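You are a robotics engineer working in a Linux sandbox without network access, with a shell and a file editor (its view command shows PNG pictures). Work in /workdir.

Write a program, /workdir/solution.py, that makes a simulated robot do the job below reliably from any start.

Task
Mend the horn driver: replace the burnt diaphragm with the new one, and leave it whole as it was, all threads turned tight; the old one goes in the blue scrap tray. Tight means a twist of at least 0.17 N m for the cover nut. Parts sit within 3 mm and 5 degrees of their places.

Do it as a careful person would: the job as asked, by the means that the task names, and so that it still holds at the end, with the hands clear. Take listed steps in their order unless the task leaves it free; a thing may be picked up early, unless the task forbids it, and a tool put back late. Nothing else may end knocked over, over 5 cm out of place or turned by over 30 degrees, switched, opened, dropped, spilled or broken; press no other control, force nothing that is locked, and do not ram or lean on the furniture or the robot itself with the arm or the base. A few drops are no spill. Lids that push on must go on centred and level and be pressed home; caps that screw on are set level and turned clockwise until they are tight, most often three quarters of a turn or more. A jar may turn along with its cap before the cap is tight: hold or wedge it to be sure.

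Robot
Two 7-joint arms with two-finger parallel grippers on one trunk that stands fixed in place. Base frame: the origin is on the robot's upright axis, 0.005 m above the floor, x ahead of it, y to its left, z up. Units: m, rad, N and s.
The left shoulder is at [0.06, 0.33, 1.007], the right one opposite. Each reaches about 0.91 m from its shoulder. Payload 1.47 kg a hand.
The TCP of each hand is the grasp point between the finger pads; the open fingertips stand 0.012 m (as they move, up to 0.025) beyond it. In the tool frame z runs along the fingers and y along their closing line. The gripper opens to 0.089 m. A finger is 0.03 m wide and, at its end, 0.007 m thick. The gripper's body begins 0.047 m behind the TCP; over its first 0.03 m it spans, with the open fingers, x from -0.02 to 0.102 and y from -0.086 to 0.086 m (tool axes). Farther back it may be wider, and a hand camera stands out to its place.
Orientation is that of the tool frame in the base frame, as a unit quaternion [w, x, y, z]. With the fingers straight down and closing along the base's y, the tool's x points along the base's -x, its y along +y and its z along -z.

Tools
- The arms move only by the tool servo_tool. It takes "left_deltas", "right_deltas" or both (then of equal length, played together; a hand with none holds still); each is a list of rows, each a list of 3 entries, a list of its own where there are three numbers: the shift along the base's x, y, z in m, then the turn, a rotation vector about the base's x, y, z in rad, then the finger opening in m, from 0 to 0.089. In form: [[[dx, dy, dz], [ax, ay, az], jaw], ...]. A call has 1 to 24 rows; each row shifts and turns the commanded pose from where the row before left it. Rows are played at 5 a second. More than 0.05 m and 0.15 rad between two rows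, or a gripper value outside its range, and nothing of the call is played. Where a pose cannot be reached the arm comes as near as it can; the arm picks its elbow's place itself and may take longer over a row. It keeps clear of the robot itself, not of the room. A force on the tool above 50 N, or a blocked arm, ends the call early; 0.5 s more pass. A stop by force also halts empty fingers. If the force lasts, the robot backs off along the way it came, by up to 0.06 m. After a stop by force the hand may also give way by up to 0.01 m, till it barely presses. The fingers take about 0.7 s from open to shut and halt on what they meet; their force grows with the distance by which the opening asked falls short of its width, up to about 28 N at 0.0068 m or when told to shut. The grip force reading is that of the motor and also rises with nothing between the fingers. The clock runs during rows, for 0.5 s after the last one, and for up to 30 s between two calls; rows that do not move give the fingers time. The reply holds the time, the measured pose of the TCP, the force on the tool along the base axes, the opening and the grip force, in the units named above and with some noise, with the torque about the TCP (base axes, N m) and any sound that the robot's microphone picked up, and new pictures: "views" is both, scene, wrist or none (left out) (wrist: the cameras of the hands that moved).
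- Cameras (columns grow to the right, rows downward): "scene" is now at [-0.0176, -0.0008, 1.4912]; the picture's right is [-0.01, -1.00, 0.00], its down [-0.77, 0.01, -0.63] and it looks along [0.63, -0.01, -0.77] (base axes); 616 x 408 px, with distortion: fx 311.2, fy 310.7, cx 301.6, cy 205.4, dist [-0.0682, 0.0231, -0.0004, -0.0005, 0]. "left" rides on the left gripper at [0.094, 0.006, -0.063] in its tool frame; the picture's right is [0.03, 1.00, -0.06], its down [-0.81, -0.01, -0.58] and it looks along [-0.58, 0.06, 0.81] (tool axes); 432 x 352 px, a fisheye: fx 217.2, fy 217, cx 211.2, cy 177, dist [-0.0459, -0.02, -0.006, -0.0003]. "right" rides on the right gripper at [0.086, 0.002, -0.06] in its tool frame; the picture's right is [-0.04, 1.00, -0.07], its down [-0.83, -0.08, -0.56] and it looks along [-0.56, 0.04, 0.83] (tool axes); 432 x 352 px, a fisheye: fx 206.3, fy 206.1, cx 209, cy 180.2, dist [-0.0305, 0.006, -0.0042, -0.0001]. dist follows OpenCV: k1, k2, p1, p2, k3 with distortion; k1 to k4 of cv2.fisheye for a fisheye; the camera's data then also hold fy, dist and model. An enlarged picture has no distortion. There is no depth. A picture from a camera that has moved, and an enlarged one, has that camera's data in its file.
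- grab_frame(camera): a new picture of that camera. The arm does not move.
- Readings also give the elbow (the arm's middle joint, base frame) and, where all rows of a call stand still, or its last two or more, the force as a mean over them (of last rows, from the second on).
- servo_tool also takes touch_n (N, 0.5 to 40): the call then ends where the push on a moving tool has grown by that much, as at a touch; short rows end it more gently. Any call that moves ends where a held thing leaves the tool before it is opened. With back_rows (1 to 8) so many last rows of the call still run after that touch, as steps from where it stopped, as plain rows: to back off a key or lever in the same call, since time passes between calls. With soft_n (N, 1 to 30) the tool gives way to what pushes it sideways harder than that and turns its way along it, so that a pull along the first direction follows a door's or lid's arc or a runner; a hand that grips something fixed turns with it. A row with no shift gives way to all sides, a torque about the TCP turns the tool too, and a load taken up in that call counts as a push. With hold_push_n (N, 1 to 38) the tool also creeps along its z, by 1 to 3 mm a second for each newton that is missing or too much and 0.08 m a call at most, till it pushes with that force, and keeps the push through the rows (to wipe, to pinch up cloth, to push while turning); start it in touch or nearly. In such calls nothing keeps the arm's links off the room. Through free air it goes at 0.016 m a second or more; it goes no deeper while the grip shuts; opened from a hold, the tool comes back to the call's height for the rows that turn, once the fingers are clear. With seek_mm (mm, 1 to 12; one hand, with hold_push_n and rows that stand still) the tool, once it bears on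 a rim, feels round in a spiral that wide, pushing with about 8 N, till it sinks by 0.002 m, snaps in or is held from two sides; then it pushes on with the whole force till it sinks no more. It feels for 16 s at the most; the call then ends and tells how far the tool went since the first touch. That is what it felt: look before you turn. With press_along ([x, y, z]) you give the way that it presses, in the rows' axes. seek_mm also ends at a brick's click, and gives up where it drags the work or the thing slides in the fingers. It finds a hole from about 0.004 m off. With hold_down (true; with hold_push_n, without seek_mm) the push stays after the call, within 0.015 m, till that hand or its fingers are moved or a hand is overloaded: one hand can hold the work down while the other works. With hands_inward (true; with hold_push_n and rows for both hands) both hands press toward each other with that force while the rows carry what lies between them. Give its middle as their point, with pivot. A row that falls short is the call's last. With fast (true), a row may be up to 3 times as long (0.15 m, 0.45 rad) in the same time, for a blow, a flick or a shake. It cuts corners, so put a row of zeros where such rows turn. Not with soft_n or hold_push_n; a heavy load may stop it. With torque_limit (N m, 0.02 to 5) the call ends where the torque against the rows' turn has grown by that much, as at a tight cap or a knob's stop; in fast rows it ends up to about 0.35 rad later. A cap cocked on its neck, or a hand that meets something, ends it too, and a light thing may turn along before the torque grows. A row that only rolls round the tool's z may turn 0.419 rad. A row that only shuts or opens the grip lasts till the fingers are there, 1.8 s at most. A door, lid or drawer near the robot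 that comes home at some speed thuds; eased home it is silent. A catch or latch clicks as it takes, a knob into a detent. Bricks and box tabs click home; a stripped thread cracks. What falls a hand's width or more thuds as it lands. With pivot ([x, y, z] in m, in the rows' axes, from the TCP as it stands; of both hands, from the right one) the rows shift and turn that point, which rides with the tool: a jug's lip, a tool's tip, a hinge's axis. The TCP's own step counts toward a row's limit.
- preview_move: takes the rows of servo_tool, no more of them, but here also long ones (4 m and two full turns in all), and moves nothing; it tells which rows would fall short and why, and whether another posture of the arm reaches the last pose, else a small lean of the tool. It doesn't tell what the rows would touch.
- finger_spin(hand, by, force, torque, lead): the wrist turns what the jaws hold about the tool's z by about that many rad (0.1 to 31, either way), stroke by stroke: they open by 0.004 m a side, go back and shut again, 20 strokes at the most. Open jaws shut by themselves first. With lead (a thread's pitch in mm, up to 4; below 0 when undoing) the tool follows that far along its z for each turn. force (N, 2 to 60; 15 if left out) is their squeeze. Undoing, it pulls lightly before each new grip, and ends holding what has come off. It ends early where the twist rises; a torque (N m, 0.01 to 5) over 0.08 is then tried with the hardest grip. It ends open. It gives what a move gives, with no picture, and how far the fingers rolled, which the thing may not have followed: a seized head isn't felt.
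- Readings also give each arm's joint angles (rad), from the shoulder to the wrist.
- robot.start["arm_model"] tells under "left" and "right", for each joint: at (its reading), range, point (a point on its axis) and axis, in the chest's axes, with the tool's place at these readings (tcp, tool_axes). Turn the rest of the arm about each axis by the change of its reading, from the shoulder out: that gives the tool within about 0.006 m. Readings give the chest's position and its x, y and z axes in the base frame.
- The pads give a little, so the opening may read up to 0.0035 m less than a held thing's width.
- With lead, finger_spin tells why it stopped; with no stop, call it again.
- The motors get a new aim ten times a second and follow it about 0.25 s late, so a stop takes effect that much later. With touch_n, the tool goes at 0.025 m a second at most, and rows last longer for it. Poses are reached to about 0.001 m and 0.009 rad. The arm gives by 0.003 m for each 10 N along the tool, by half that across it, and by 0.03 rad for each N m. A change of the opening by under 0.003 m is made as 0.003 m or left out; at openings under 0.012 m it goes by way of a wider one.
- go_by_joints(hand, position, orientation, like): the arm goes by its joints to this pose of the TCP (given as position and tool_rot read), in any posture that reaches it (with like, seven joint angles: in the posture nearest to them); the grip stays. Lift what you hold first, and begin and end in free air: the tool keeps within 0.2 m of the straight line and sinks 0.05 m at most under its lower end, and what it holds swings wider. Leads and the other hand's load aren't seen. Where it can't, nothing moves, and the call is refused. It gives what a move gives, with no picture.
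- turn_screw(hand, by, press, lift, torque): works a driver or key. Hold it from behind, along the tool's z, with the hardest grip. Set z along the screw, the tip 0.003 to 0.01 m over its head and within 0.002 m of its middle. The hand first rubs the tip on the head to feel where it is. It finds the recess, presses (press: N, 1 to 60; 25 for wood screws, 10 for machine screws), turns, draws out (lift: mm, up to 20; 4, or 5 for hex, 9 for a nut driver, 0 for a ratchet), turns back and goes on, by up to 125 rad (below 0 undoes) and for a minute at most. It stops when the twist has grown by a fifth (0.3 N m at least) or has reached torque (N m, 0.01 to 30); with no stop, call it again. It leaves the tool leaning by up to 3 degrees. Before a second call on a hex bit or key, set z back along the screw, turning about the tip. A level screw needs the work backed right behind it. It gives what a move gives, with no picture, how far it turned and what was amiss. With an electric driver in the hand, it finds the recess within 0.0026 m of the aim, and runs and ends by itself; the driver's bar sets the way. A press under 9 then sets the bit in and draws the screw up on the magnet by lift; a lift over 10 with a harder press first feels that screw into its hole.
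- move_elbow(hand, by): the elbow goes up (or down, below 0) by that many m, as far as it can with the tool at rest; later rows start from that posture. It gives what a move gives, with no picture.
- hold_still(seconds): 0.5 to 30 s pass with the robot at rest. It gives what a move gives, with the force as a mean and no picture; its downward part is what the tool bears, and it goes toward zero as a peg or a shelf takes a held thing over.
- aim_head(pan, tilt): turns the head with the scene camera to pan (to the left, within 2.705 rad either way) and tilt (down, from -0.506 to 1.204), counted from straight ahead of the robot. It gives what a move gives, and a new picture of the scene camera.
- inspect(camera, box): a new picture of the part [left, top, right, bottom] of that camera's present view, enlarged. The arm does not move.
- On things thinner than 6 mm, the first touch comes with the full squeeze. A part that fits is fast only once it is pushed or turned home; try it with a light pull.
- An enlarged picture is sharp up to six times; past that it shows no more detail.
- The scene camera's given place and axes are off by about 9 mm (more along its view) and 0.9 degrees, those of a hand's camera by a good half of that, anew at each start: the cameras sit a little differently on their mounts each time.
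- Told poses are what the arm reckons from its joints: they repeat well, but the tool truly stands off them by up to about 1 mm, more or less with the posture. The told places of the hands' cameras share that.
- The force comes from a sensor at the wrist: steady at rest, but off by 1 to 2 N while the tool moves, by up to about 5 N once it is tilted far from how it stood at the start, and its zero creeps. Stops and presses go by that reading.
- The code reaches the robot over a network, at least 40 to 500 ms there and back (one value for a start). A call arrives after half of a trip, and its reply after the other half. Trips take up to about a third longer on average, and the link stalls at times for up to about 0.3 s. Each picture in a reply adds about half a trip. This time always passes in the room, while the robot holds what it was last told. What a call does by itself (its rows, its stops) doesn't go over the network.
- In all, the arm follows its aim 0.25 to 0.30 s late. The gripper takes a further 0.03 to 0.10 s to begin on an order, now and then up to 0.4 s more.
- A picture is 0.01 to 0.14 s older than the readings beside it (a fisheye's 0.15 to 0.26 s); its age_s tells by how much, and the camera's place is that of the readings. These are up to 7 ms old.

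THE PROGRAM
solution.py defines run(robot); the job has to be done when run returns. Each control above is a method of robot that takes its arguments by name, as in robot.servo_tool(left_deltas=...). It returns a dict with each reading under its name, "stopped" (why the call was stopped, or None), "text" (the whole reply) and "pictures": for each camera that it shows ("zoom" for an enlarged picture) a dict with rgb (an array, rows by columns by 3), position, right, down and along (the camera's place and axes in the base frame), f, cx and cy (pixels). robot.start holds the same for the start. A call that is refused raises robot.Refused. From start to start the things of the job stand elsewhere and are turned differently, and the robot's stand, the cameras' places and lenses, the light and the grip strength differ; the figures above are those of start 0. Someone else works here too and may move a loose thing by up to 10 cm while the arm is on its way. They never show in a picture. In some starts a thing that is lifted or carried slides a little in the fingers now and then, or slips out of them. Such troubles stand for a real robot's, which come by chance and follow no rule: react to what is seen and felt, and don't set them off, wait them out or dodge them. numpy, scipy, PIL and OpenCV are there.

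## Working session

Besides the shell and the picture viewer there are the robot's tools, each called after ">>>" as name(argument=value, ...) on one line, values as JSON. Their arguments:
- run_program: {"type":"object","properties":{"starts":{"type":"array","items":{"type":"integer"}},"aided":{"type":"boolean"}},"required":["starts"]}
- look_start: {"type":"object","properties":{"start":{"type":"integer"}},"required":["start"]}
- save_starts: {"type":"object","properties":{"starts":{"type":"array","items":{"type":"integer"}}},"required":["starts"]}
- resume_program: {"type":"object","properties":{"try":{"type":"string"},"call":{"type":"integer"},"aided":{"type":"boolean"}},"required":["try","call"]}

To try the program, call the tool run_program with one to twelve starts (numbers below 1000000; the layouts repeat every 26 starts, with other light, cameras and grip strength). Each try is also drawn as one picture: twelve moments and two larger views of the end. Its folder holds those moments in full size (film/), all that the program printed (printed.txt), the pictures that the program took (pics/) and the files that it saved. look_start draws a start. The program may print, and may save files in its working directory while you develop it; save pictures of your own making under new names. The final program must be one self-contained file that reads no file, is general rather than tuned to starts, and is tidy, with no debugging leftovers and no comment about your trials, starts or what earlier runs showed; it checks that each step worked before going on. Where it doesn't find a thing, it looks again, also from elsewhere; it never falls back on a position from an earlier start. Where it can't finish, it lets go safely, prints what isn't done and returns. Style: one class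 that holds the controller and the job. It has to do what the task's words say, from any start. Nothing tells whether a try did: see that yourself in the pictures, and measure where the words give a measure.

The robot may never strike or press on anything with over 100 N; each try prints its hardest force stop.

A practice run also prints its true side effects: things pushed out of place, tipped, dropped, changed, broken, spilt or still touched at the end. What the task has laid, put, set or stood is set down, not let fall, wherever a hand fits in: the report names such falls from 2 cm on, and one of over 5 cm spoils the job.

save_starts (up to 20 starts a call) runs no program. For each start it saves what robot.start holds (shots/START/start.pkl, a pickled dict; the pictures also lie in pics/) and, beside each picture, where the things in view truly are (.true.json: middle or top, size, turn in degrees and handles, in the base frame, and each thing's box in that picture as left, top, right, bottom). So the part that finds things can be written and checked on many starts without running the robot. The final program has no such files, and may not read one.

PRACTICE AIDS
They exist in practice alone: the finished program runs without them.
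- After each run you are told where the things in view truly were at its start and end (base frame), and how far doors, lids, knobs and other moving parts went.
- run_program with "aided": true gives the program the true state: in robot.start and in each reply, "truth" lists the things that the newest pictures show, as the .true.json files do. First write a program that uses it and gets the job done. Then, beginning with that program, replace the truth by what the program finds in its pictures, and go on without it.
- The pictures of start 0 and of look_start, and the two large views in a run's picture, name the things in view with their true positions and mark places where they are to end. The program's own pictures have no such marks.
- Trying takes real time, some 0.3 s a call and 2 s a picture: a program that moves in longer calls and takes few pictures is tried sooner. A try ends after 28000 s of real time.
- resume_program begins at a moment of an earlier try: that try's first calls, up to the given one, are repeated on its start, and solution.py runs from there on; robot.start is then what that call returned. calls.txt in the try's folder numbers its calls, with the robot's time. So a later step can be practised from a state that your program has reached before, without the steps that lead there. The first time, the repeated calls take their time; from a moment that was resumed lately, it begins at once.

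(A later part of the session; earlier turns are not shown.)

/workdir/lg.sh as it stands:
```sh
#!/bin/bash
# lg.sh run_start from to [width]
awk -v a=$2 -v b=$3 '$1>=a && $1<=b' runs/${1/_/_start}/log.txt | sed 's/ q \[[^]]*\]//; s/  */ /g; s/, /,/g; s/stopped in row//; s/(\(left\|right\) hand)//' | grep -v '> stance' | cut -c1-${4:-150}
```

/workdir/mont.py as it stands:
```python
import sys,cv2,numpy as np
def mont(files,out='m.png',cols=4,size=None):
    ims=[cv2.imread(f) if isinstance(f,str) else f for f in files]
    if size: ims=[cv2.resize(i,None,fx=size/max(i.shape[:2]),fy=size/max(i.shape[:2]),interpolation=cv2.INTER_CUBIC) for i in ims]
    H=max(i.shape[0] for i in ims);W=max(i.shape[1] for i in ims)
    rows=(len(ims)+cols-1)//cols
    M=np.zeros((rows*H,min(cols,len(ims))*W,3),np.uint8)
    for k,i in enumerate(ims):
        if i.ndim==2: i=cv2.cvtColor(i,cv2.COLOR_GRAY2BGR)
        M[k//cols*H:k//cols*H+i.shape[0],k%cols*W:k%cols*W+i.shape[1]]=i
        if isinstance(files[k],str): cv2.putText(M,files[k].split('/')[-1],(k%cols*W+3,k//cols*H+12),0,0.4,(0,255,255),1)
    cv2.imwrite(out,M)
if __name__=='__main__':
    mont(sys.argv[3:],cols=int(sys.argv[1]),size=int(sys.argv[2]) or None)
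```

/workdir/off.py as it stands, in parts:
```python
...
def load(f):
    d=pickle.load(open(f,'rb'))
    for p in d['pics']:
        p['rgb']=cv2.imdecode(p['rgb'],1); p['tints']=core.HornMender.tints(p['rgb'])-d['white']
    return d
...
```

```bash
cd /workdir && python3 off.py 3 480 013_1:40,44,46,48 013_10:40,42 && grep -n "free_place \[" runs/013_start1/log.txt runs/013_start10/log.txt | cut -c1-120
```

```text
runs/013_start1/log.txt:181: 141  326.5   < free_place [0.645  0.485  0.7523]
runs/013_start1/log.txt:254: 198  493.4   < free_place [0.67   0.195  0.7523]
runs/013_start1/log.txt:305: 233  608.0   < free_place [0.715  0.505  0.7523]
runs/013_start1/log.txt:344: 252  647.3   < free_place [0.715  0.5    0.7523]
runs/013_start1/log.txt:394: 279  714.1   < free_place [0.715  0.5    0.7523]
runs/013_start1/log.txt:431: 299  755.7   < free_place [0.63   0.425  0.7523]
runs/013_start1/log.txt:616: 413  996.6   < free_place [0.715  0.5    0.7523]
runs/013_start1/log.txt:696: 457 1095.6   < free_place [0.735  0.22   0.7523]
runs/013_start1/log.txt:708: 461 1105.8    < free_place [0.735  0.22   0.7523]
runs/013_start1/log.txt:720: 465 1114.6    < free_place [0.735  0.22   0.7523]
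runs/013_start1/log.txt:733: 469 1123.5    < free_place [0.735  0.22   0.7523]
runs/013_start1/log.txt:745: 473 1132.4    < free_place [0.735  0.22   0.7523]
runs/013_start10/log.txt:120:  85  170.9   < free_place [0.675  0.21   0.7542]
runs/013_start10/log.txt:165: 114  257.1   < free_place [ 0.575  -0.09    0.7542]
runs/013_start10/log.txt:215: 148  355.7   < free_place [0.73   0.18   0.7542]
runs/013_start10/log.txt:251: 168  390.6   < free_place [0.74   0.24   0.7542]
runs/013_start10/log.txt:297: 191  432.6   < free_place [0.74   0.24   0.7542]
runs/013_start10/log.txt:334: 211  464.0   < free_place [0.63   0.17   0.7542]
runs/013_start10/log.txt:371: 228  497.2   < free_place [ 0.625  -0.06    0.7542]
runs/013_start10/log.txt:452: 288  604.4   < free_place [ 0.625  -0.06    0.7542]
runs/013_start10/log.txt:596: 378  754.0   < free_place [0.74   0.24   0.7542]
runs/013_start10/log.txt:645: 404  801.8   < free_place [0.74   0.24   0.7542]
runs/013_start10/log.txt:705: 436  861.3   < free_place [0.74   0.24   0.7542]
runs/013_start10/log.txt:792: 490  949.0    < free_place [0.74   0.24   0.7542]
```

View /workdir/m.png

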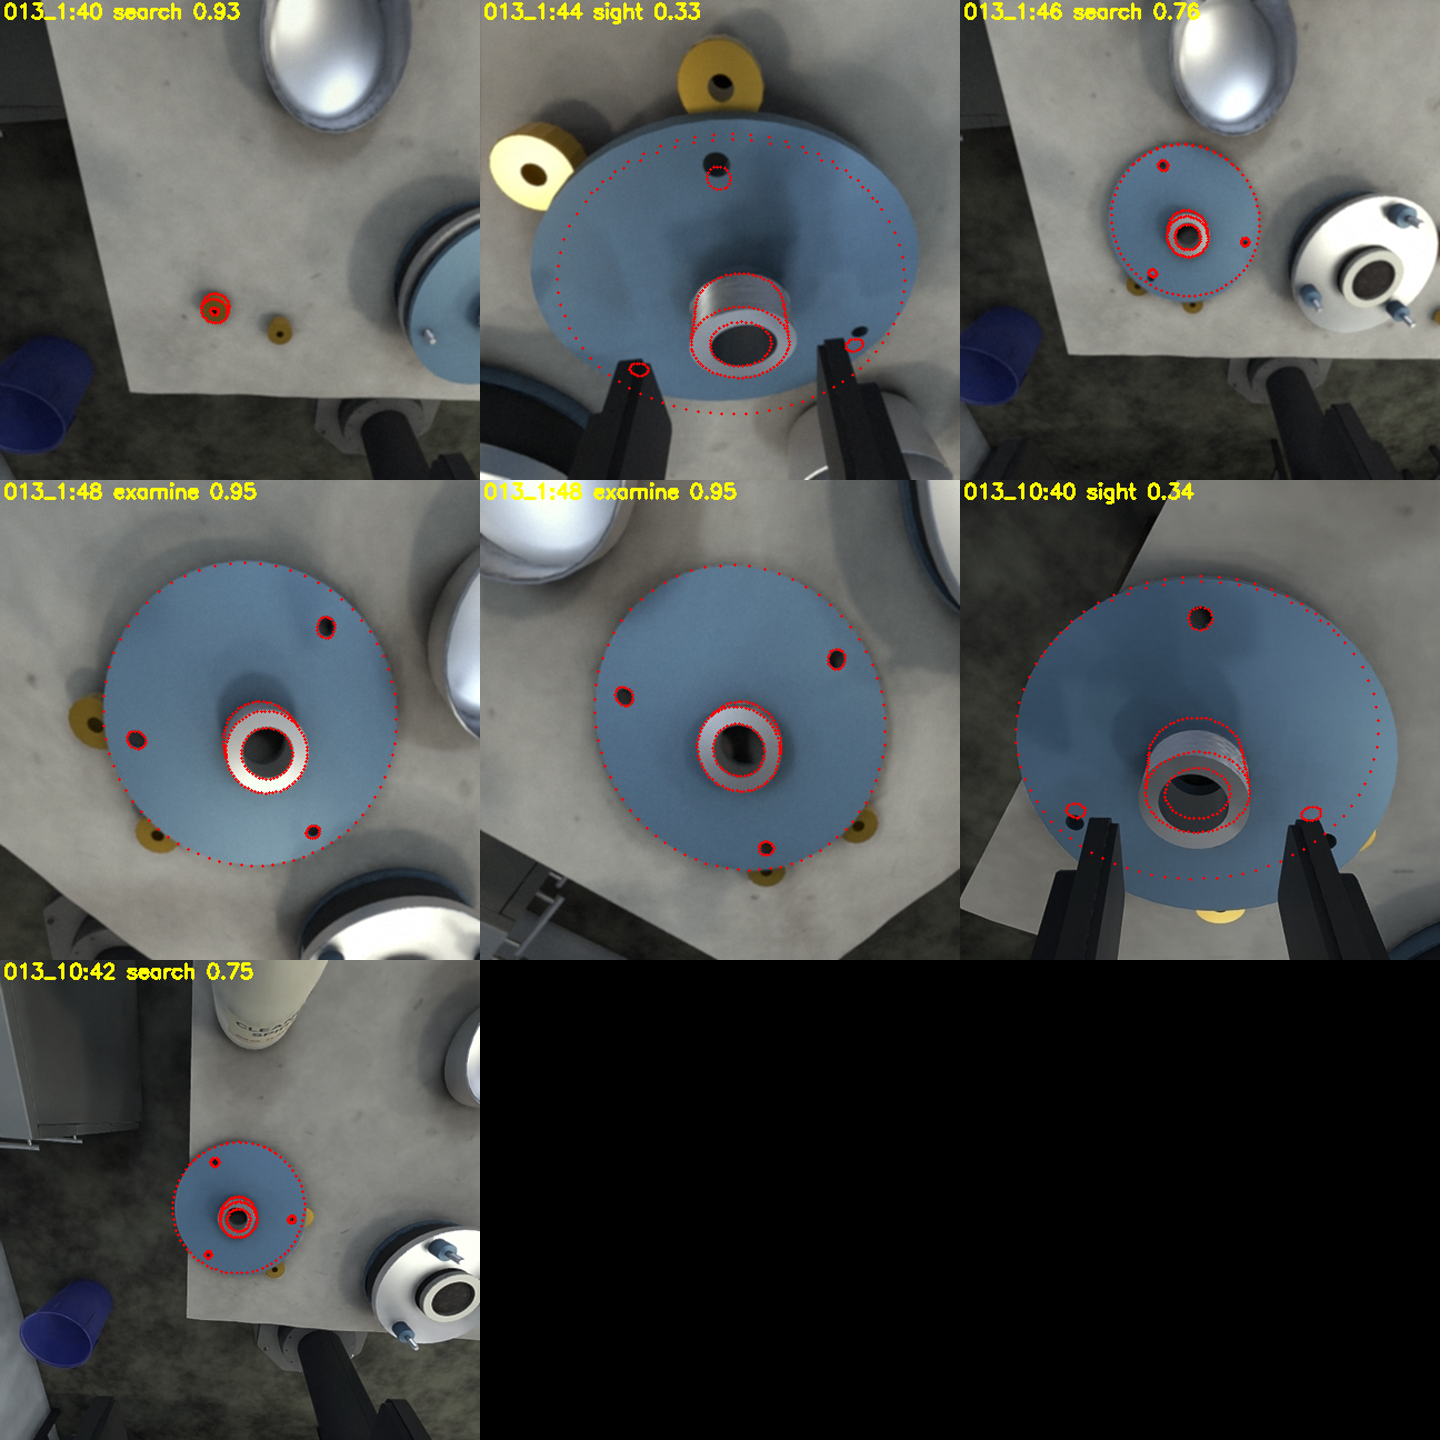

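```bash
cd /workdir && ls runs/013_start1/s*.pkl | head -20; ls runs/010_start5 runs/011_start5 | head -40; cat pk.py; ls shots
```

```text
runs/013_start1/s0000.pkl
runs/013_start1/s0001.pkl
runs/013_start1/s0002.pkl
runs/013_start1/s0023.pkl
runs/013_start1/s0029.pkl
runs/013_start1/s0101.pkl
runs/013_start1/s0148.pkl
runs/013_start1/s0205.pkl
runs/013_start1/s0243.pkl
runs/013_start1/s0286.pkl
runs/013_start1/s0306.pkl
runs/013_start1/s0332.pkl
runs/013_start1/s0359.pkl
runs/013_start1/s0387.pkl
runs/013_start1/s0468.pkl
runs/013_start1/s0476.pkl
runs/013_start1/s0479.pkl
runs/010_start5:
calls.txt
film
film.png
p01_scene.pkl
p02_wide.pkl
p03_wide.pkl
p04_scene.pkl
pics
printed.txt
solution.py

runs/011_start5:
calls.txt
film
film.png
log.txt
p01_scene.pkl
p02_wide.pkl
p03_wide.pkl
p04_scene.pkl
p05_cal.pkl
p06_cal.pkl
p07_cal.pkl
p08_cal.pkl
p09_cal.pkl
p10_left.pkl
p11_side.pkl
p12_dia.pkl
p13_tray.pkl
pics
printed.txt
solution.py
import sys,pickle,cv2,glob
from mont import mont
fs=[f for a in sys.argv[3:] for f in sorted(glob.glob(a))]
ims=[]
for f in fs:
    i=pickle.load(open(f,'rb'))['pic']['rgb'][...,::-1].copy(); cv2.putText(i,f[5:],(3,20),0,0.7,(0,255,255),2); ims.append(i)
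mont(ims,cols=int(sys.argv[1]),size=int(sys.argv[2]) or None)
0
1
10
11
12
2
3
4
5
6
7
8
9
```

```bash
cd /workdir && python3 pk.py 3 600 "runs/010_start?/p02_wide.pkl" "runs/010_start1?/p02_wide.pkl"; cat mont.py; python3 -c "
import pickle
d=pickle.load(open('runs/010_start5/p02_wide.pkl','rb')); print(d.keys()); print(d['pic'].keys(), d['pic']['rgb'].shape)
for t in d['truth']: print(t)
"
```

```text
import sys,cv2,numpy as np
def mont(files,out='m.png',cols=4,size=None):
    ims=[cv2.imread(f) if isinstance(f,str) else f for f in files]
    if size: ims=[cv2.resize(i,None,fx=size/max(i.shape[:2]),fy=size/max(i.shape[:2]),interpolation=cv2.INTER_CUBIC) for i in ims]
    H=max(i.shape[0] for i in ims);W=max(i.shape[1] for i in ims)
    rows=(len(ims)+cols-1)//cols
    M=np.zeros((rows*H,min(cols,len(ims))*W,3),np.uint8)
    for k,i in enumerate(ims):
        if i.ndim==2: i=cv2.cvtColor(i,cv2.COLOR_GRAY2BGR)
        M[k//cols*H:k//cols*H+i.shape[0],k%cols*W:k%cols*W+i.shape[1]]=i
        if isinstance(files[k],str): cv2.putText(M,files[k].split('/')[-1],(k%cols*W+3,k//cols*H+12),0,0.4,(0,255,255),1)
    cv2.imwrite(out,M)
if __name__=='__main__':
    mont(sys.argv[3:],cols=int(sys.argv[1]),size=int(sys.argv[2]) or None)
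dict_keys(['pic', 'truth', 'last'])
dict_keys(['position', 'right', 'down', 'along', 'f', 'cx', 'cy', 'age_s', 'rgb']) (411, 616, 3)
{'name': 'horn driver magnet', 'centre': [0.659, 0.04, 0.798], 'size': [0.126, 0.126, 0.077], 'yaw': -78.0, 'tilt': 0, 'foot_top_z': [0.76, 0.837]}
{'name': 'new diaphragm', 'centre': [0.645, -0.096, 0.767], 'size': [0.052, 0.052, 0.014], 'yaw': 175.0, 'tilt': 0, 'foot_top_z': [0.76, 0.774]}
{'name': 'throat cover', 'centre': [0.659, 0.04, 0.832], 'size': [0.126, 0.125, 0.025], 'yaw': -78.0, 'tilt': 0, 'foot_top_z': [0.819, 0.844]}
{'name': 'cover nut', 'centre': [0.709, 0.051, 0.834], 'size': [0.021, 0.021, 0.016], 'yaw': 94.0, 'tilt': 0, 'foot_top_z': [0.826, 0.843]}
{'name': 'cover nut', 'centre': [0.625, 0.078, 0.835], 'size': [0.021, 0.021, 0.016], 'yaw': 158.0, 'tilt': 0, 'foot_top_z': [0.827, 0.843]}
{'name': 'cover nut', 'centre': [0.643, -0.009, 0.833], 'size': [0.021, 0.021, 0.016], 'yaw': 19.0, 'tilt': 0, 'foot_top_z': [0.825, 0.841]}
{'name': 'blue scrap tray', 'top': [0.61, -0.234, 0.764], 'size': [0.093, 0.075], 'yaw': -82.0}
```

View /workdir/m.png

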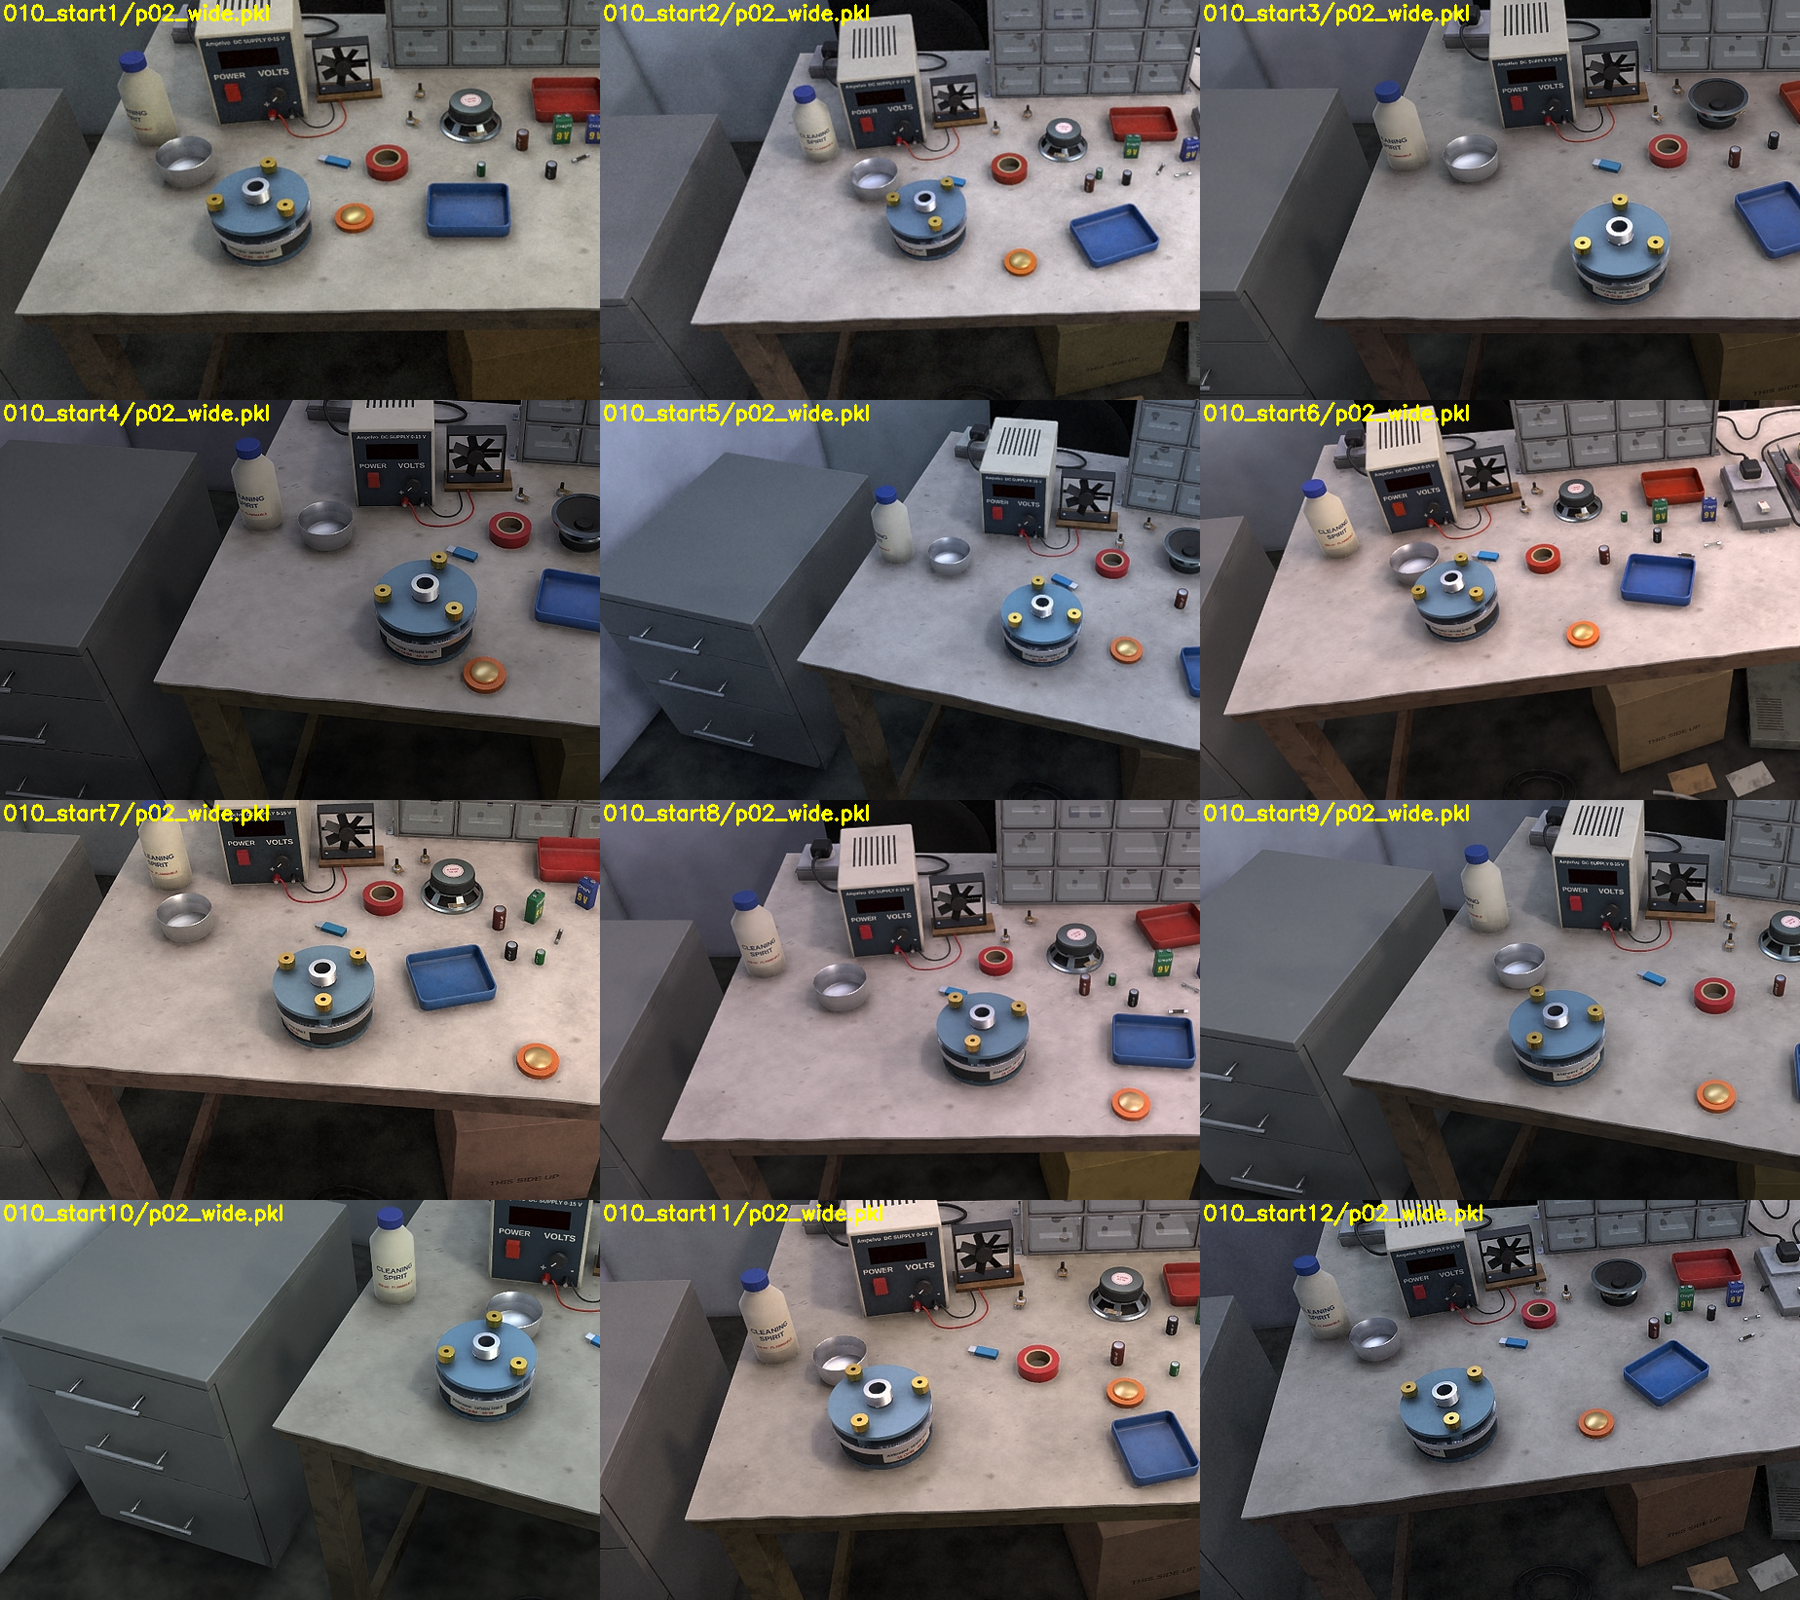

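```bash
cd /workdir && ./lg.sh 013_4 196 214 190; grep -n "SETBACK\|=====" runs/013_start3/log.txt | cut -c1-140 | sed -n 9,20p; ls runs/013_start4/pics | sed -n 1,200p | tr '\n' ' '
```

```text
 196 490.9 . r 3 {} [0.5729,-0.1241,0.811] F [-0.2,0.1,-0.1] M [-0.03,-0.04,0.0] w 0.066 0.0 
 197 493.4 . r 8 {'touch_n': 6} [0.572,-0.124,0.7929] F [-0.1,-0.1,-0.4] M [0.01,-0.03,0.0] w 0.066 0.0 
 198 495.1 . r 3 {} [0.5721,-0.124,0.7932] F [-0.1,-0.1,-0.2] M [0.01,-0.03,0.0] w 0.0536 23.6 
 199 497.1 . r 1 {'touch_n': 14} [0.5717,-0.124,0.8184] F [0.1,-0.2,-0.5] M [0.02,0.0,0.0] w 0.0536 24.3 
 200 498.6 . r 3 {} [0.5715,-0.1243,0.9094] F [-0.2,0.1,0.0] M [-0.02,-0.05,-0.01] w 0.0536 24.0 
 201 503.1 . r 18 {} [0.6684,-0.1154,0.909] F [-0.1,0.3,-0.4] M [-0.06,-0.03,0.0] w 0.0536 23.4 
 202 503.1 > spot_tray [ 0.7158 -0.0982 0.7692] 0.22
 202 503.1 < spot_tray namespace(pose=array([ 0.7198,-0.0928,0.7692,1.4382,0. ,0. ]),size=array([0.1092,0.0961]))
 202 503.1 < stance ((0.0011947586724074632),(1.4382448072292),(0.0))
 203 506.8 . r 11 {} [0.7158,-0.0936,0.9087] F [-0.3,0.1,-0.5] M [-0.03,-0.05,0.0] w 0.0536 23.8 
 204 511.0 . r 3 {'touch_n': 5} [0.7197,-0.0921,0.8273] F [-0.1,0.1,0.2] M [-0.03,-0.03,0.01] w 0.0536 23.1 
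 205 514.1 . r 11 {'touch_n': 5} [0.7194,-0.0922,0.8068] F [0.1,0.1,-0.3] M [-0.03,0.0,0.0] w 0.0536 23.6 
 205 514.1 > touch_down right 0.7972 2.5
 206 517.9 . r 18 {'touch_n': 2.5} [0.7202,-0.092,0.7967] F [-0.2,-0.1,0.5] M [-0.03,-0.04,0.0] w 0.0536 23.4  15 : the force on the tool changed by as mu
 206 517.9 < touch_down -0.0004999312024787095
 207 519.4 . r 2 {} [0.7195,-0.0925,0.7966] F [-0.4,0.3,-0.6] M [-0.07,-0.07,0.01] w 0.0617 0.0 
 208 521.2 . r 4 {} [0.7198,-0.0926,0.8265] F [-0.3,0.0,-0.7] M [-0.02,-0.05,0.0] w 0.0617 0.1 
 209 521.2 fit#50 sight burnt diaphragm (0,1) [ 0.7152 -0.1099 0.7732 -1.1659 0. 0. ] score 0.14 err [ -4.8 -18.9 -30.8] tilt 0
 209 521.2 > make_safe
 210 527.9 . r 2 {} [0.7197,-0.0928,0.8258] F [-0.3,0.2,-0.6] M [-0.04,-0.06,0.01] w 0.0657 0.1 
 211 529.6 . r 4 {} [0.7194,-0.0923,0.8563] F [-0.4,-0.1,-0.9] M [-0.01,-0.07,0.0] w 0.0657 0.1 
 211 529.6 > search burnt diaphragm
 212 531.1 . r 2 {} [0.7155,-0.0937,0.9093] F [0.2,0.4,-0.8] M [-0.08,0.01,0.01] w 0.0657 0.0 
 213 533.2 . r 5 {} [0.5672,-0.1475,1.0069] F [-0.2,0.0,-0.4] M [-0.02,-0.04,0.01] w 0.0657 0.1 
197: 133  377.9  ===== take off cover
231: 150  410.9  ===== take off spacer ring
267: 170  447.3  ===== scrap the burnt diaphragm
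397: 293  665.8   SETBACK search RuntimeError('the burnt diaphragm was not found')
438: 353  768.4   SETBACK search RuntimeError('the burnt diaphragm was not found')
477: 413  867.2   SETBACK search RuntimeError('the burnt diaphragm was not found')
518: 473  969.0   SETBACK search RuntimeError('the burnt diaphragm was not found')
561: 538 1082.5   SETBACK search RuntimeError('the burnt diaphragm was not found')
563: 538 1082.5  ===== let go
567: 540 1085.2  ===== clear the hands
569: 542 1092.8  ===== clear the hands
000_left.json 000_left.png 000_right.json 000_right.png 000_scene.json 000_scene.png 004_scene.json 004_scene.png 006_scene.json 006_scene.png 007_zoom.json 007_zoom.png 008_zoom.json 008_zoom.png 012_left.json 012_left.png 013_zoom.json 013_zoom.png 016_zoom.json 016_zoom.png 019_zoom.json 019_zoom.png 022_zoom.json 022_zoom.png 024_zoom.json 024_zoom.png 035_zoom.json 035_zoom.png 036_zoom.json 036_zoom.png 038_zoom.json 038_zoom.png 042_zoom.json 042_zoom.png 048_zoom.json 048_zoom.png 080_zoom.json 080_zoom.png 084_zoom.json 084_zoom.png 089_zoom.json 089_zoom.png 115_zoom.json 115_zoom.png 118_zoom.json 118_zoom.png 123_zoom.json 123_zoom.png 151_zoom.json 151_zoom.png 153_zoom.json 153_zoom.png 155_zoom.json 155_zoom.png 157_zoom.json 157_zoom.png 161_zoom.json 161_zoom.png 173_zoom.json 173_zoom.png 176_zoom.json 176_zoom.png 179_zoom.json 179_zoom.png 195_zoom.json 195_zoom.png 198_zoom.json 198_zoom.png 201_zoom.json 201_zoom.png 213_zoom.json 213_zoom.png 220_right.json 220_right.png 221_zoom.json 221_zoom.png 223_zoom.json 223_zoom.png 225_zoom.json 225_zoom.png 227_zoom.json 227_zoom.png 229_zoom.json 229_zoom.png 233_zoom.json 233_zoom.png 243_right.json 243_right.png 251_zoom.json 251_zoom.png 260_zoom.json 260_zoom.png 262_zoom.json 262_zoom.png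 264_zoom.json 264_zoom.png 267_zoom.json 267_zoom.png 268_zoom.json 268_zoom.png 271_zoom.json 271_zoom.png 274_zoom.json 274_zoom.png 276_zoom.json 276_zoom.png 278_zoom.json 278_zoom.png 280_zoom.json 280_zoom.png 283_zoom.json 283_zoom.png 284_zoom.json 284_zoom.png 285_zoom.json 285_zoom.png 286_zoom.json 286_zoom.png 287_zoom.json 287_zoom.png 288_zoom.json 288_zoom.png 291_zoom.json 291_zoom.png 294_zoom.json 294_zoom.png 297_zoom.json 297_zoom.png 298_zoom.json 298_zoom.png 301_zoom.json 301_zoom.png 303_zoom.json 303_zoom.png 306_zoom.json 306_zoom.png 307_zoom.json 307_zoom.png 308_zoom.json 308_zoom.png 309_zoom.json 309_zoom.png 313_zoom.json 313_zoom.png 315_zoom.json 315_zoom.png 317_zoom.json 317_zoom.png 320_zoom.json 320_zoom.png 321_zoom.json 321_zoom.png 324_zoom.json 324_zoom.png 326_zoom.json 326_zoom.png 328_zoom.json 328_zoom.png 331_zoom.json 331_zoom.png 333_zoom.json 333_zoom.png 336_zoom.json 336_zoom.png 337_zoom.json 337_zoom.png 338_zoom.json 338_zoom.png 339_zoom.json 339_zoom.png 342_zoom.json 342_zoom.png 344_zoom.json 344_zoom.png 347_zoom.json 347_zoom.png 348_zoom.json 348_zoom.png 352_zoom.json 352_zoom.png 354_zoom.json 354_zoom.png 357_zoom.json 357_zoom.png 358_zoom.json 358_zoom.png 361_zoom.json 361_zoom.png 363_zoom.json 363_zoom.png 366_zoom.json 366_zoom.png 367_scene.json 367_scene.png 369_scene.json 369_scene.png 370_zoom.json 370_zoom.png 371_scene.json 371_scene.png 
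```

```bash
cd /workdir && python3 mont.py 3 560 runs/013_start4/pics/243_right.png runs/013_start4/pics/251_zoom.png runs/013_start4/pics/260_zoom.png; python3 -c "
import off
d=off.load('runs/013_start4/f050.pkl')
for t in d['truth']: 
  if 'tray' in t['name'] or 'burnt' in t['name']: print(t)
"; grep -n "spot_tray name" runs/013_start*/log.txt | cut -c1-200
```

```text
{'name': 'burnt diaphragm', 'centre': [0.72, -0.091, 0.811], 'size': [0.054, 0.054, 0.015], 'yaw': -152.0, 'tilt': 0, 'foot_top_z': [0.804, 0.819]}
{'name': 'blue scrap tray', 'top': [0.719, -0.096, 0.804], 'size': [0.093, 0.08], 'yaw': -98.0}
{'name': 'blue scrap tray', 'centre': [0.719, -0.096, 0.811], 'size': [0.102, 0.09, 0.021], 'yaw': -98.0, 'tilt': 0, 'foot_top_z': [0.8, 0.821]}
runs/013_start0/log.txt:43:  27   46.6  < spot_tray namespace(pose=array([ 0.6438, -0.1542,  0.7544,  1.2847,  0.    ,  0.    ]), size=array([0.1156, 0.0979]))
runs/013_start0/log.txt:301: 195  468.0  < spot_tray namespace(pose=array([ 0.648 , -0.1516,  0.7544,  1.3045,  0.    ,  0.    ]), size=array([0.1198, 0.0868]))
runs/013_start0/log.txt:316: 205  484.4  < spot_tray namespace(pose=array([ 0.6472, -0.152 ,  0.7544,  1.3016,  0.    ,  0.    ]), size=array([0.1183, 0.0861]))
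runs/013_start1/log.txt:43:  27   63.1  < spot_tray namespace(pose=array([0.7748, 0.0863, 0.7523, 0.0997, 0.    , 0.    ]), size=array([0.0979, 0.1079]))
runs/013_start1/log.txt:468: 322  802.9  < spot_tray namespace(pose=array([0.779 , 0.0774, 0.7523, 0.0907, 0.    , 0.    ]), size=array([0.0909, 0.1144]))
runs/013_start1/log.txt:483: 332  824.5  < spot_tray namespace(pose=array([0.7795, 0.0772, 0.7523, 0.095 , 0.    , 0.    ]), size=array([0.0908, 0.1143]))
runs/013_start10/log.txt:43:  27   54.0  < spot_tray namespace(pose=array([ 0.5809, -0.2943,  0.7542,  0.4049,  0.    ,  0.    ]), size=array([0.1037, 0.1221]))
runs/013_start10/log.txt:415: 265  560.6  < spot_tray namespace(pose=array([ 0.5888, -0.2922,  0.7542,  0.4049,  0.    ,  0.    ]), size=array([0.0977, 0.1158]))
runs/013_start10/log.txt:430: 275  578.8  < spot_tray namespace(pose=array([ 0.5892, -0.2919,  0.7542,  0.4207,  0.    ,  0.    ]), size=array([0.0978, 0.1158]))
runs/013_start11/log.txt:43:  27   50.3  < spot_tray namespace(pose=array([ 0.6327, -0.0993,  0.7637,  0.3488,  0.    ,  0.    ]), size=array([0.1124, 0.0911]))
runs/013_start11/log.txt:276: 170  402.1  < spot_tray namespace(pose=array([ 0.6267, -0.0878,  0.7637,  0.3488,  0.    ,  0.    ]), size=array([0.1018, 0.0871]))
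runs/013_start11/log.txt:291: 180  421.4  < spot_tray namespace(pose=array([ 0.6266, -0.0876,  0.7637,  0.3488,  0.    ,  0.    ]), size=array([0.1022, 0.0863]))
runs/013_start3/log.txt:43:  27   54.3  < spot_tray namespace(pose=array([ 0.7069, -0.1016,  0.7554,  0.4366,  0.    ,  0.    ]), size=array([0.1232, 0.0935]))
runs/013_start3/log.txt:340: 221  539.2  < spot_tray namespace(pose=array([ 0.7042, -0.1016,  0.7554,  0.4398,  0.    ,  0.    ]), size=array([0.1202, 0.0934]))
runs/013_start4/log.txt:43:  27   56.8  < spot_tray namespace(pose=array([ 0.7158, -0.0982,  0.7692,  1.4328,  0.    ,  0.    ]), size=array([0.1042, 0.107 ]))
runs/013_start4/log.txt:325: 202  503.1  < spot_tray namespace(pose=array([ 0.7198, -0.0928,  0.7692,  1.4382,  0.    ,  0.    ]), size=array([0.1092, 0.0961]))
```

View /workdir/m.png

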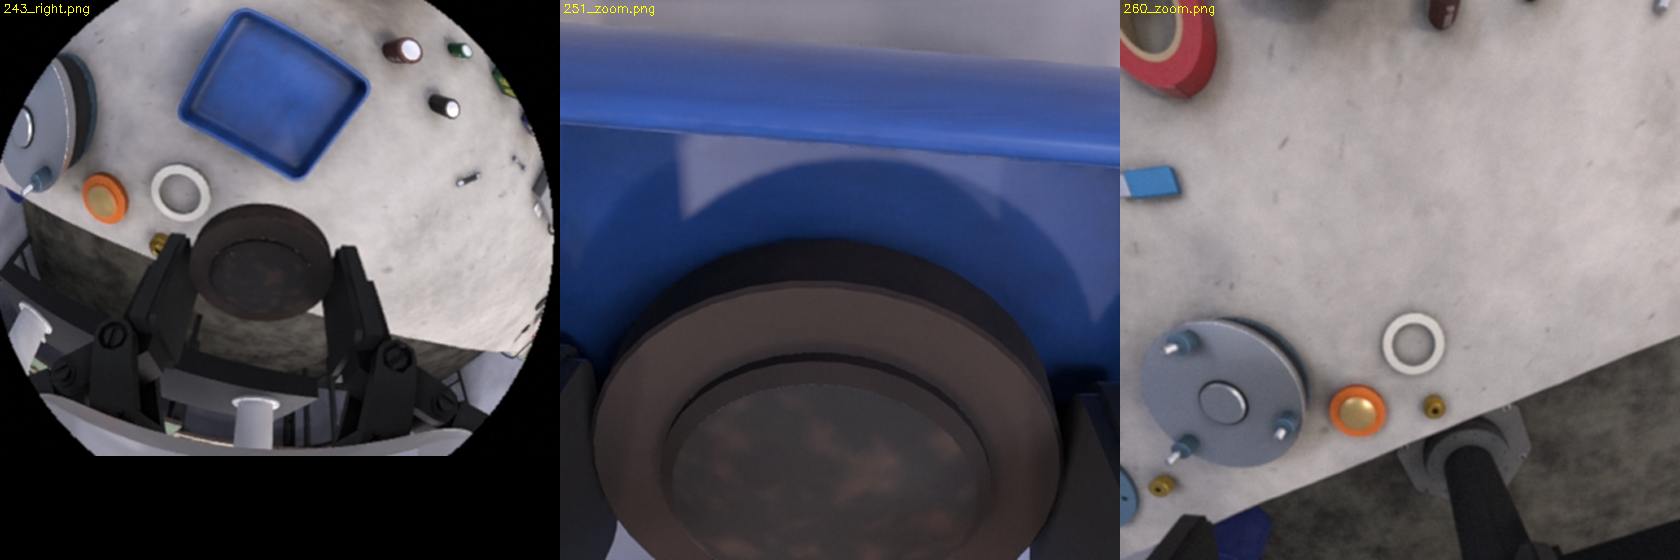

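```bash
cd /workdir && ./lg.sh 013_10 29 66 150; ./lg.sh 013_1 29 101 150 | grep -v " \. l" | grep -v stance
```

```text
 29 54.0 ===== bring the driver within reach
 29 54.0 > slide_driver [ 0.6427 0.0494 0.7542 -0.0993 0. 0. ]
 29 54.0 > check_driver left
 31 60.0 . l 7 {} [0.6905,0.0373,0.9138] F [0.3,0.2,-0.4] M [-0.02,0.05,0.01] w 0.0887 0.0 
 32 60.0 fit#24 check_driver magnet (0,1,3) [ 0.7103 0.0577 0.7542 -0.1009 0. 0. ] score 0.90 err [-0.7 -0.3 0.2] tilt 0
 32 60.0 < stance ((0.15697910913455723),(-0.1008737696615778),0.0)
 33 64.3 . l 15 {} [0.7044,0.0606,0.8945] F [0.2,0.4,-0.3] M [-0.05,0.04,0.01] w 0.0447 0.0 
 34 66.5 . l 3 {'touch_n': 6} [0.71,0.0584,0.8715] F [0.1,0.3,-0.2] M [-0.04,0.02,0.0] w 0.0447 0.0 
 35 66.5 fit#25 sight cover (0,1) [ 0.7108 0.0572 0.814 -0.1009 0. 0. ] score 0.66 err [-0.2 -0.8 1. ] tilt 0
 36 68.1 . l 3 {} [0.71,0.0583,0.8715] F [0.1,0.3,-0.2] M [-0.05,0.02,0.0] w 0.0447 0.1 
 37 69.4 . l 3 {} [0.7101,0.0575,0.8716] F [0.0,0.4,-0.1] M [-0.05,0.0,0.0] w 0.0447 0.0 
 38 72.9 . l 10 {'touch_n': 6} [0.7106,0.0564,0.8483] F [0.1,0.0,0.0] M [0.02,0.01,0.0] w 0.0447 0.0 
 39 74.6 . l 3 {} [0.711,0.0576,0.8482] F [0.0,2.7,0.4] M [-0.03,0.08,0.04] w 0.0331 27.7 
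 40 80.1 . l 24 {'touch_n': 30} [0.6489,0.0529,0.8488] F [11.9,2.7,-0.3] M [0.06,-0.14,0.06] w 0.0316 27.5 
 41 81.0 . l 1 {'touch_n': 30} [0.6489,0.0529,0.8487] F [12.2,2.9,-0.3] M [-0.22,-0.2,0.06] w 0.0316 27.6 
 42 82.7 . l 5 {'touch_n': 30} [0.6446,0.0515,0.8486] F [12.8,5.9,-0.2] M [-0.14,-0.2,-0.02] w 0.0316 28.4 
 43 83.9 . l 3 {'touch_n': 30} [0.6441,0.0515,0.8486] F [13.4,7.9,-0.1] M [-0.05,-0.22,0.08] w 0.0316 28.0 
 44 84.8 . l 1 {} [0.6444,0.0516,0.8484] F [-0.7,2.8,0.3] M [0.02,-0.09,0.33] w 0.0316 27.8 
 45 86.1 . l 2 {} [0.6446,0.0506,0.8486] F [0.1,0.4,-0.1] M [-0.04,0.01,0.0] w 0.0403 0.0 
 46 87.6 . l 4 {} [0.644,0.0507,0.8785] F [0.1,0.4,-0.3] M [-0.05,0.0,-0.01] w 0.0403 0.1 
 46 87.6 > check_driver left
 47 88.5 . l 1 {} [0.6441,0.0506,0.8937] F [0.4,0.2,-0.7] M [-0.02,0.05,-0.01] w 0.0403 0.0 
 48 89.8 . l 3 {} [0.6138,0.0541,0.914] F [-0.1,0.3,-0.1] M [-0.04,-0.03,0.01] w 0.0887 0.0 
 49 89.8 fit#26 check_driver magnet (0,1,3) [0.6504 0.051 0.7542 0.1116 0. 0. ] score 0.49 err [-0.6 -1. 0.2] tilt 0
 49 89.8 < stance ((0.0003058679351490441),(0.11160238912402348),0.0)
 50 91.8 . l 4 {} [0.6504,0.0497,0.894] F [0.1,0.6,0.0] M [-0.07,0.01,0.0] w 0.0447 0.0 
 51 93.8 . l 3 {'touch_n': 6} [0.6505,0.0496,0.8718] F [0.0,0.2,-0.1] M [-0.01,0.01,0.01] w 0.0447 0.0 
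 52 93.8 fit#27 sight cover (0,1) [0.6508 0.0511 0.814 0.1116 0. 0. ] score 0.67 err [-0.2 -0.9 1. ] tilt 0
 53 95.4 . l 3 {} [0.6505,0.0496,0.8718] F [0.3,0.2,-0.2] M [-0.01,0.04,0.01] w 0.0447 0.0 
 54 96.7 . l 3 {} [0.6503,0.0508,0.872] F [0.1,0.8,-0.1] M [-0.12,0.02,0.0] w 0.0447 0.0 
 55 99.4 . l 10 {'touch_n': 6} [0.6504,0.0507,0.8477] F [-0.1,0.4,0.0] M [-0.05,-0.01,0.01] w 0.0447 0.0 
 56 100.9 . l 3 {} [0.6505,0.051,0.8479] F [-0.5,0.9,0.3] M [-0.04,0.0,-0.04] w 0.0328 28.7 
 57 102.6 . l 5 {'touch_n': 30} [0.6485,0.0516,0.848] F [13.3,-1.1,-0.3] M [0.0,-0.26,-0.04] w 0.0328 28.6 
 58 104.3 . l 5 {'touch_n': 30} [0.6441,0.0524,0.8484] F [12.5,2.7,0.0] M [-0.1,-0.26,-0.07] w 0.0328 28.2 
 59 105.8 . l 4 {'touch_n': 30} [0.6435,0.0527,0.8483] F [13.4,5.1,0.0] M [-0.03,-0.22,-0.07] w 0.0328 28.1 
 60 106.7 . l 1 {} [0.6438,0.0529,0.8482] F [0.7,0.8,0.0] M [-0.07,0.0,0.05] w 0.0328 27.5 
 61 108.0 . l 2 {} [0.6438,0.0529,0.8483] F [0.5,0.2,-0.2] M [-0.02,0.07,0.0] w 0.0423 0.0 
 62 109.4 . l 4 {} [0.6435,0.0528,0.8785] F [0.3,0.1,-0.1] M [0.0,0.04,-0.01] w 0.0423 0.1 
 62 109.4 > check_driver left
 63 110.3 . l 1 {} [0.6431,0.0523,0.8936] F [-0.1,0.0,-0.4] M [0.01,-0.01,0.0] w 0.0423 0.0 
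 64 111.6 . l 3 {} [0.6134,0.0494,0.9138] F [0.4,0.2,0.1] M [-0.02,0.07,0.0] w 0.0887 0.0 
 65 111.6 fit#28 check_driver magnet (0,1,3) [0.6446 0.0528 0.7542 0.2857 0. 0. ] score 0.90 err [-1.4 -0.2 0.2] tilt 0
 65 111.6 ===== take off nut 1
 65 111.6 > check_driver left
 66 113.5 . l 3 {} [0.6146,0.0494,0.9141] F [0.1,0.2,0.1] M [-0.03,0.03,-0.01] w 0.0887 0.0 
 29 63.1 ===== bring the driver within reach
 29 63.1 > slide_driver [ 0.7037 0.3415 0.7523 -0.024 0. 0. ]
 29 63.1 > check_driver left
 32 71.6 fit#24 check_driver magnet (0,1,3) [ 0.718 0.3414 0.7523 -0.0234 0. 0. ] score 0.86 err [-0. 0.4 0.3] tilt 0
 35 79.1 fit#25 sight cover (0,1) [ 0.7176 0.3417 0.8127 -0.0234 0. 0. ] score 0.67 err [ 0.6 0.7 -0.3] tilt 0
 47 102.7 > check_driver left
 50 105.6 fit#26 check_driver magnet (0,1,3) [ 0.7172 0.3413 0.7523 -0.0218 0. 0. ] score 0.85 err [ 0.2 -0.7 0.3] tilt 0
 53 110.8 fit#27 sight cover (0,1) [ 0.7172 0.3419 0.8127 -0.0218 0. 0. ] score 0.67 err [ 0.2 -0.1 -0.3] tilt 0
 65 134.2 > check_driver left
 68 138.0 fit#28 check_driver magnet (0,1,3) [ 0.7169 0.3414 0.7523 -0.0215 0. 0. ] score 0.85 err [-0.1 -0.6 0.3] tilt 0
 71 143.2 fit#29 sight cover (0,1) [ 0.7168 0.3415 0.8127 -0.0215 0. 0. ] score 0.67 err [-0.2 -0.5 -0.3] tilt 0
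 83 166.7 > check_driver left
 86 170.4 fit#30 check_driver magnet (0,1,3) [ 0.7165 0.3415 0.7523 -0.0196 0. 0. ] score 0.85 err [-0.5 -0.5 0.3] tilt 0
 89 175.7 fit#31 sight cover (0,1) [ 0.7162 0.3419 0.8127 -0.0196 0. 0. ] score 0.66 err [ 0.2 -0.1 -0.3] tilt 0
 101 199.1 ===== take off nut 1
 101 199.1 > check_driver left
```

```bash
cd /workdir && python3 -c "
import json,glob,numpy as np
for s in range(13):
    T={}
    for f in glob.glob('shots/%d/pics/*.true.json'%s):
        d=json.load(open(f)); d=d if isinstance(d,list) else d.get('things',d)
        for t in d: T[t['name']]=t
    out=[]
    for n in ('horn driver magnet','new diaphragm','blue scrap tray'):
        if n in T:
            t=T[n]; c=np.array(t.get('centre',t.get('top')))[:2]
            out.append('%s %s L%.3f R%.3f yaw %s %s'%(n[:4],c,np.hypot(*(c-[.06,.33])),np.hypot(*(c-[.06,-.33])),t['yaw'],t['size'] if 'tray' in n else ''))
    print(s,' | '.join(out))
"
```

```text
0 horn [0.604 0.22 ] L0.555 R0.774 yaw -137.0  | new  [0.635 0.013] L0.657 R0.670 yaw -174.0  | blue [ 0.648 -0.153] L0.761 R0.614 yaw -106.0 [0.115, 0.084, 0.023]
1 horn [0.718 0.341] L0.658 R0.940 yaw -91.0  | new  [0.756 0.23 ] L0.703 R0.893 yaw 172.0  | blue [0.78  0.077] L0.763 R0.827 yaw -84.0 [0.102, 0.079]
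2 horn [0.648 0.218] L0.599 R0.804 yaw -121.0  | new  [0.598 0.066] L0.599 R0.668 yaw 151.0  | blue [ 0.661 -0.077] L0.726 R0.652 yaw -64.0 [0.118, 0.095, 0.021]
3 horn [0.605 0.109] L0.588 R0.700 yaw -84.0  | new  [ 0.602 -0.171] L0.738 R0.565 yaw 151.0  | blue [ 0.706 -0.103] L0.778 R0.685 yaw -155.0 [0.118, 0.091, 0.02]
4 horn [0.652 0.103] L0.634 R0.733 yaw -103.0  | new  [0.58  0.021] L0.605 R0.627 yaw -4.0  | blue [ 0.718 -0.094] L0.783 R0.699 yaw -98.0 [0.093, 0.08]
5 horn [0.659 0.04 ] L0.666 R0.704 yaw -78.0  | new  [ 0.645 -0.096] L0.724 R0.630 yaw 175.0  | blue [ 0.61  -0.234] L0.788 R0.558 yaw -82.0 [0.103, 0.084, 0.022]
6 horn [0.657 0.377] L0.599 R0.925 yaw -88.0  | new  [0.63  0.176] L0.590 R0.762 yaw -56.0  | blue [0.756 0.069] L0.743 R0.802 yaw -93.0 [0.104, 0.086]
7 horn [0.673 0.178] L0.632 R0.796 yaw -140.0  | new  [ 0.614 -0.095] L0.698 R0.602 yaw -84.0  | blue [0.747 0.019] L0.754 R0.771 yaw 108.0 [0.097, 0.085]
8 horn [0.694 0.128] L0.665 R0.782 yaw -36.0  | new  [ 0.621 -0.083] L0.697 R0.613 yaw -44.0  | blue [ 0.74  -0.114] L0.812 R0.713 yaw -89.0 [0.118, 0.09, 0.022]
9 horn [0.675 0.228] L0.623 R0.830 yaw -49.0  | new  [0.621 0.011] L0.645 R0.657 yaw 100.0  | blue [ 0.672 -0.151] L0.778 R0.638 yaw -87.0 [0.116, 0.092, 0.024]
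10 horn [0.711 0.058] L0.706 R0.758 yaw -96.0  | new  [ 0.627 -0.153] L0.745 R0.594 yaw -9.0  | blue [ 0.59  -0.293] L0.818 R0.531 yaw -66.0 [0.115, 0.097, 0.021]
11 horn [0.628 0.26 ] L0.572 R0.819 yaw -41.0  | new  [ 0.73  -0.055] L0.773 R0.724 yaw 40.0  | blue [ 0.626 -0.09 ] L0.705 R0.615 yaw 19.0 [0.102, 0.087, 0.021]
12 horn [0.602 0.329] L0.542 R0.853 yaw -124.0  | new  [0.633 0.128] L0.608 R0.734 yaw -37.0  | blue [0.743 0.032] L0.745 R0.773 yaw 136.0 [0.112, 0.089, 0.022]
```

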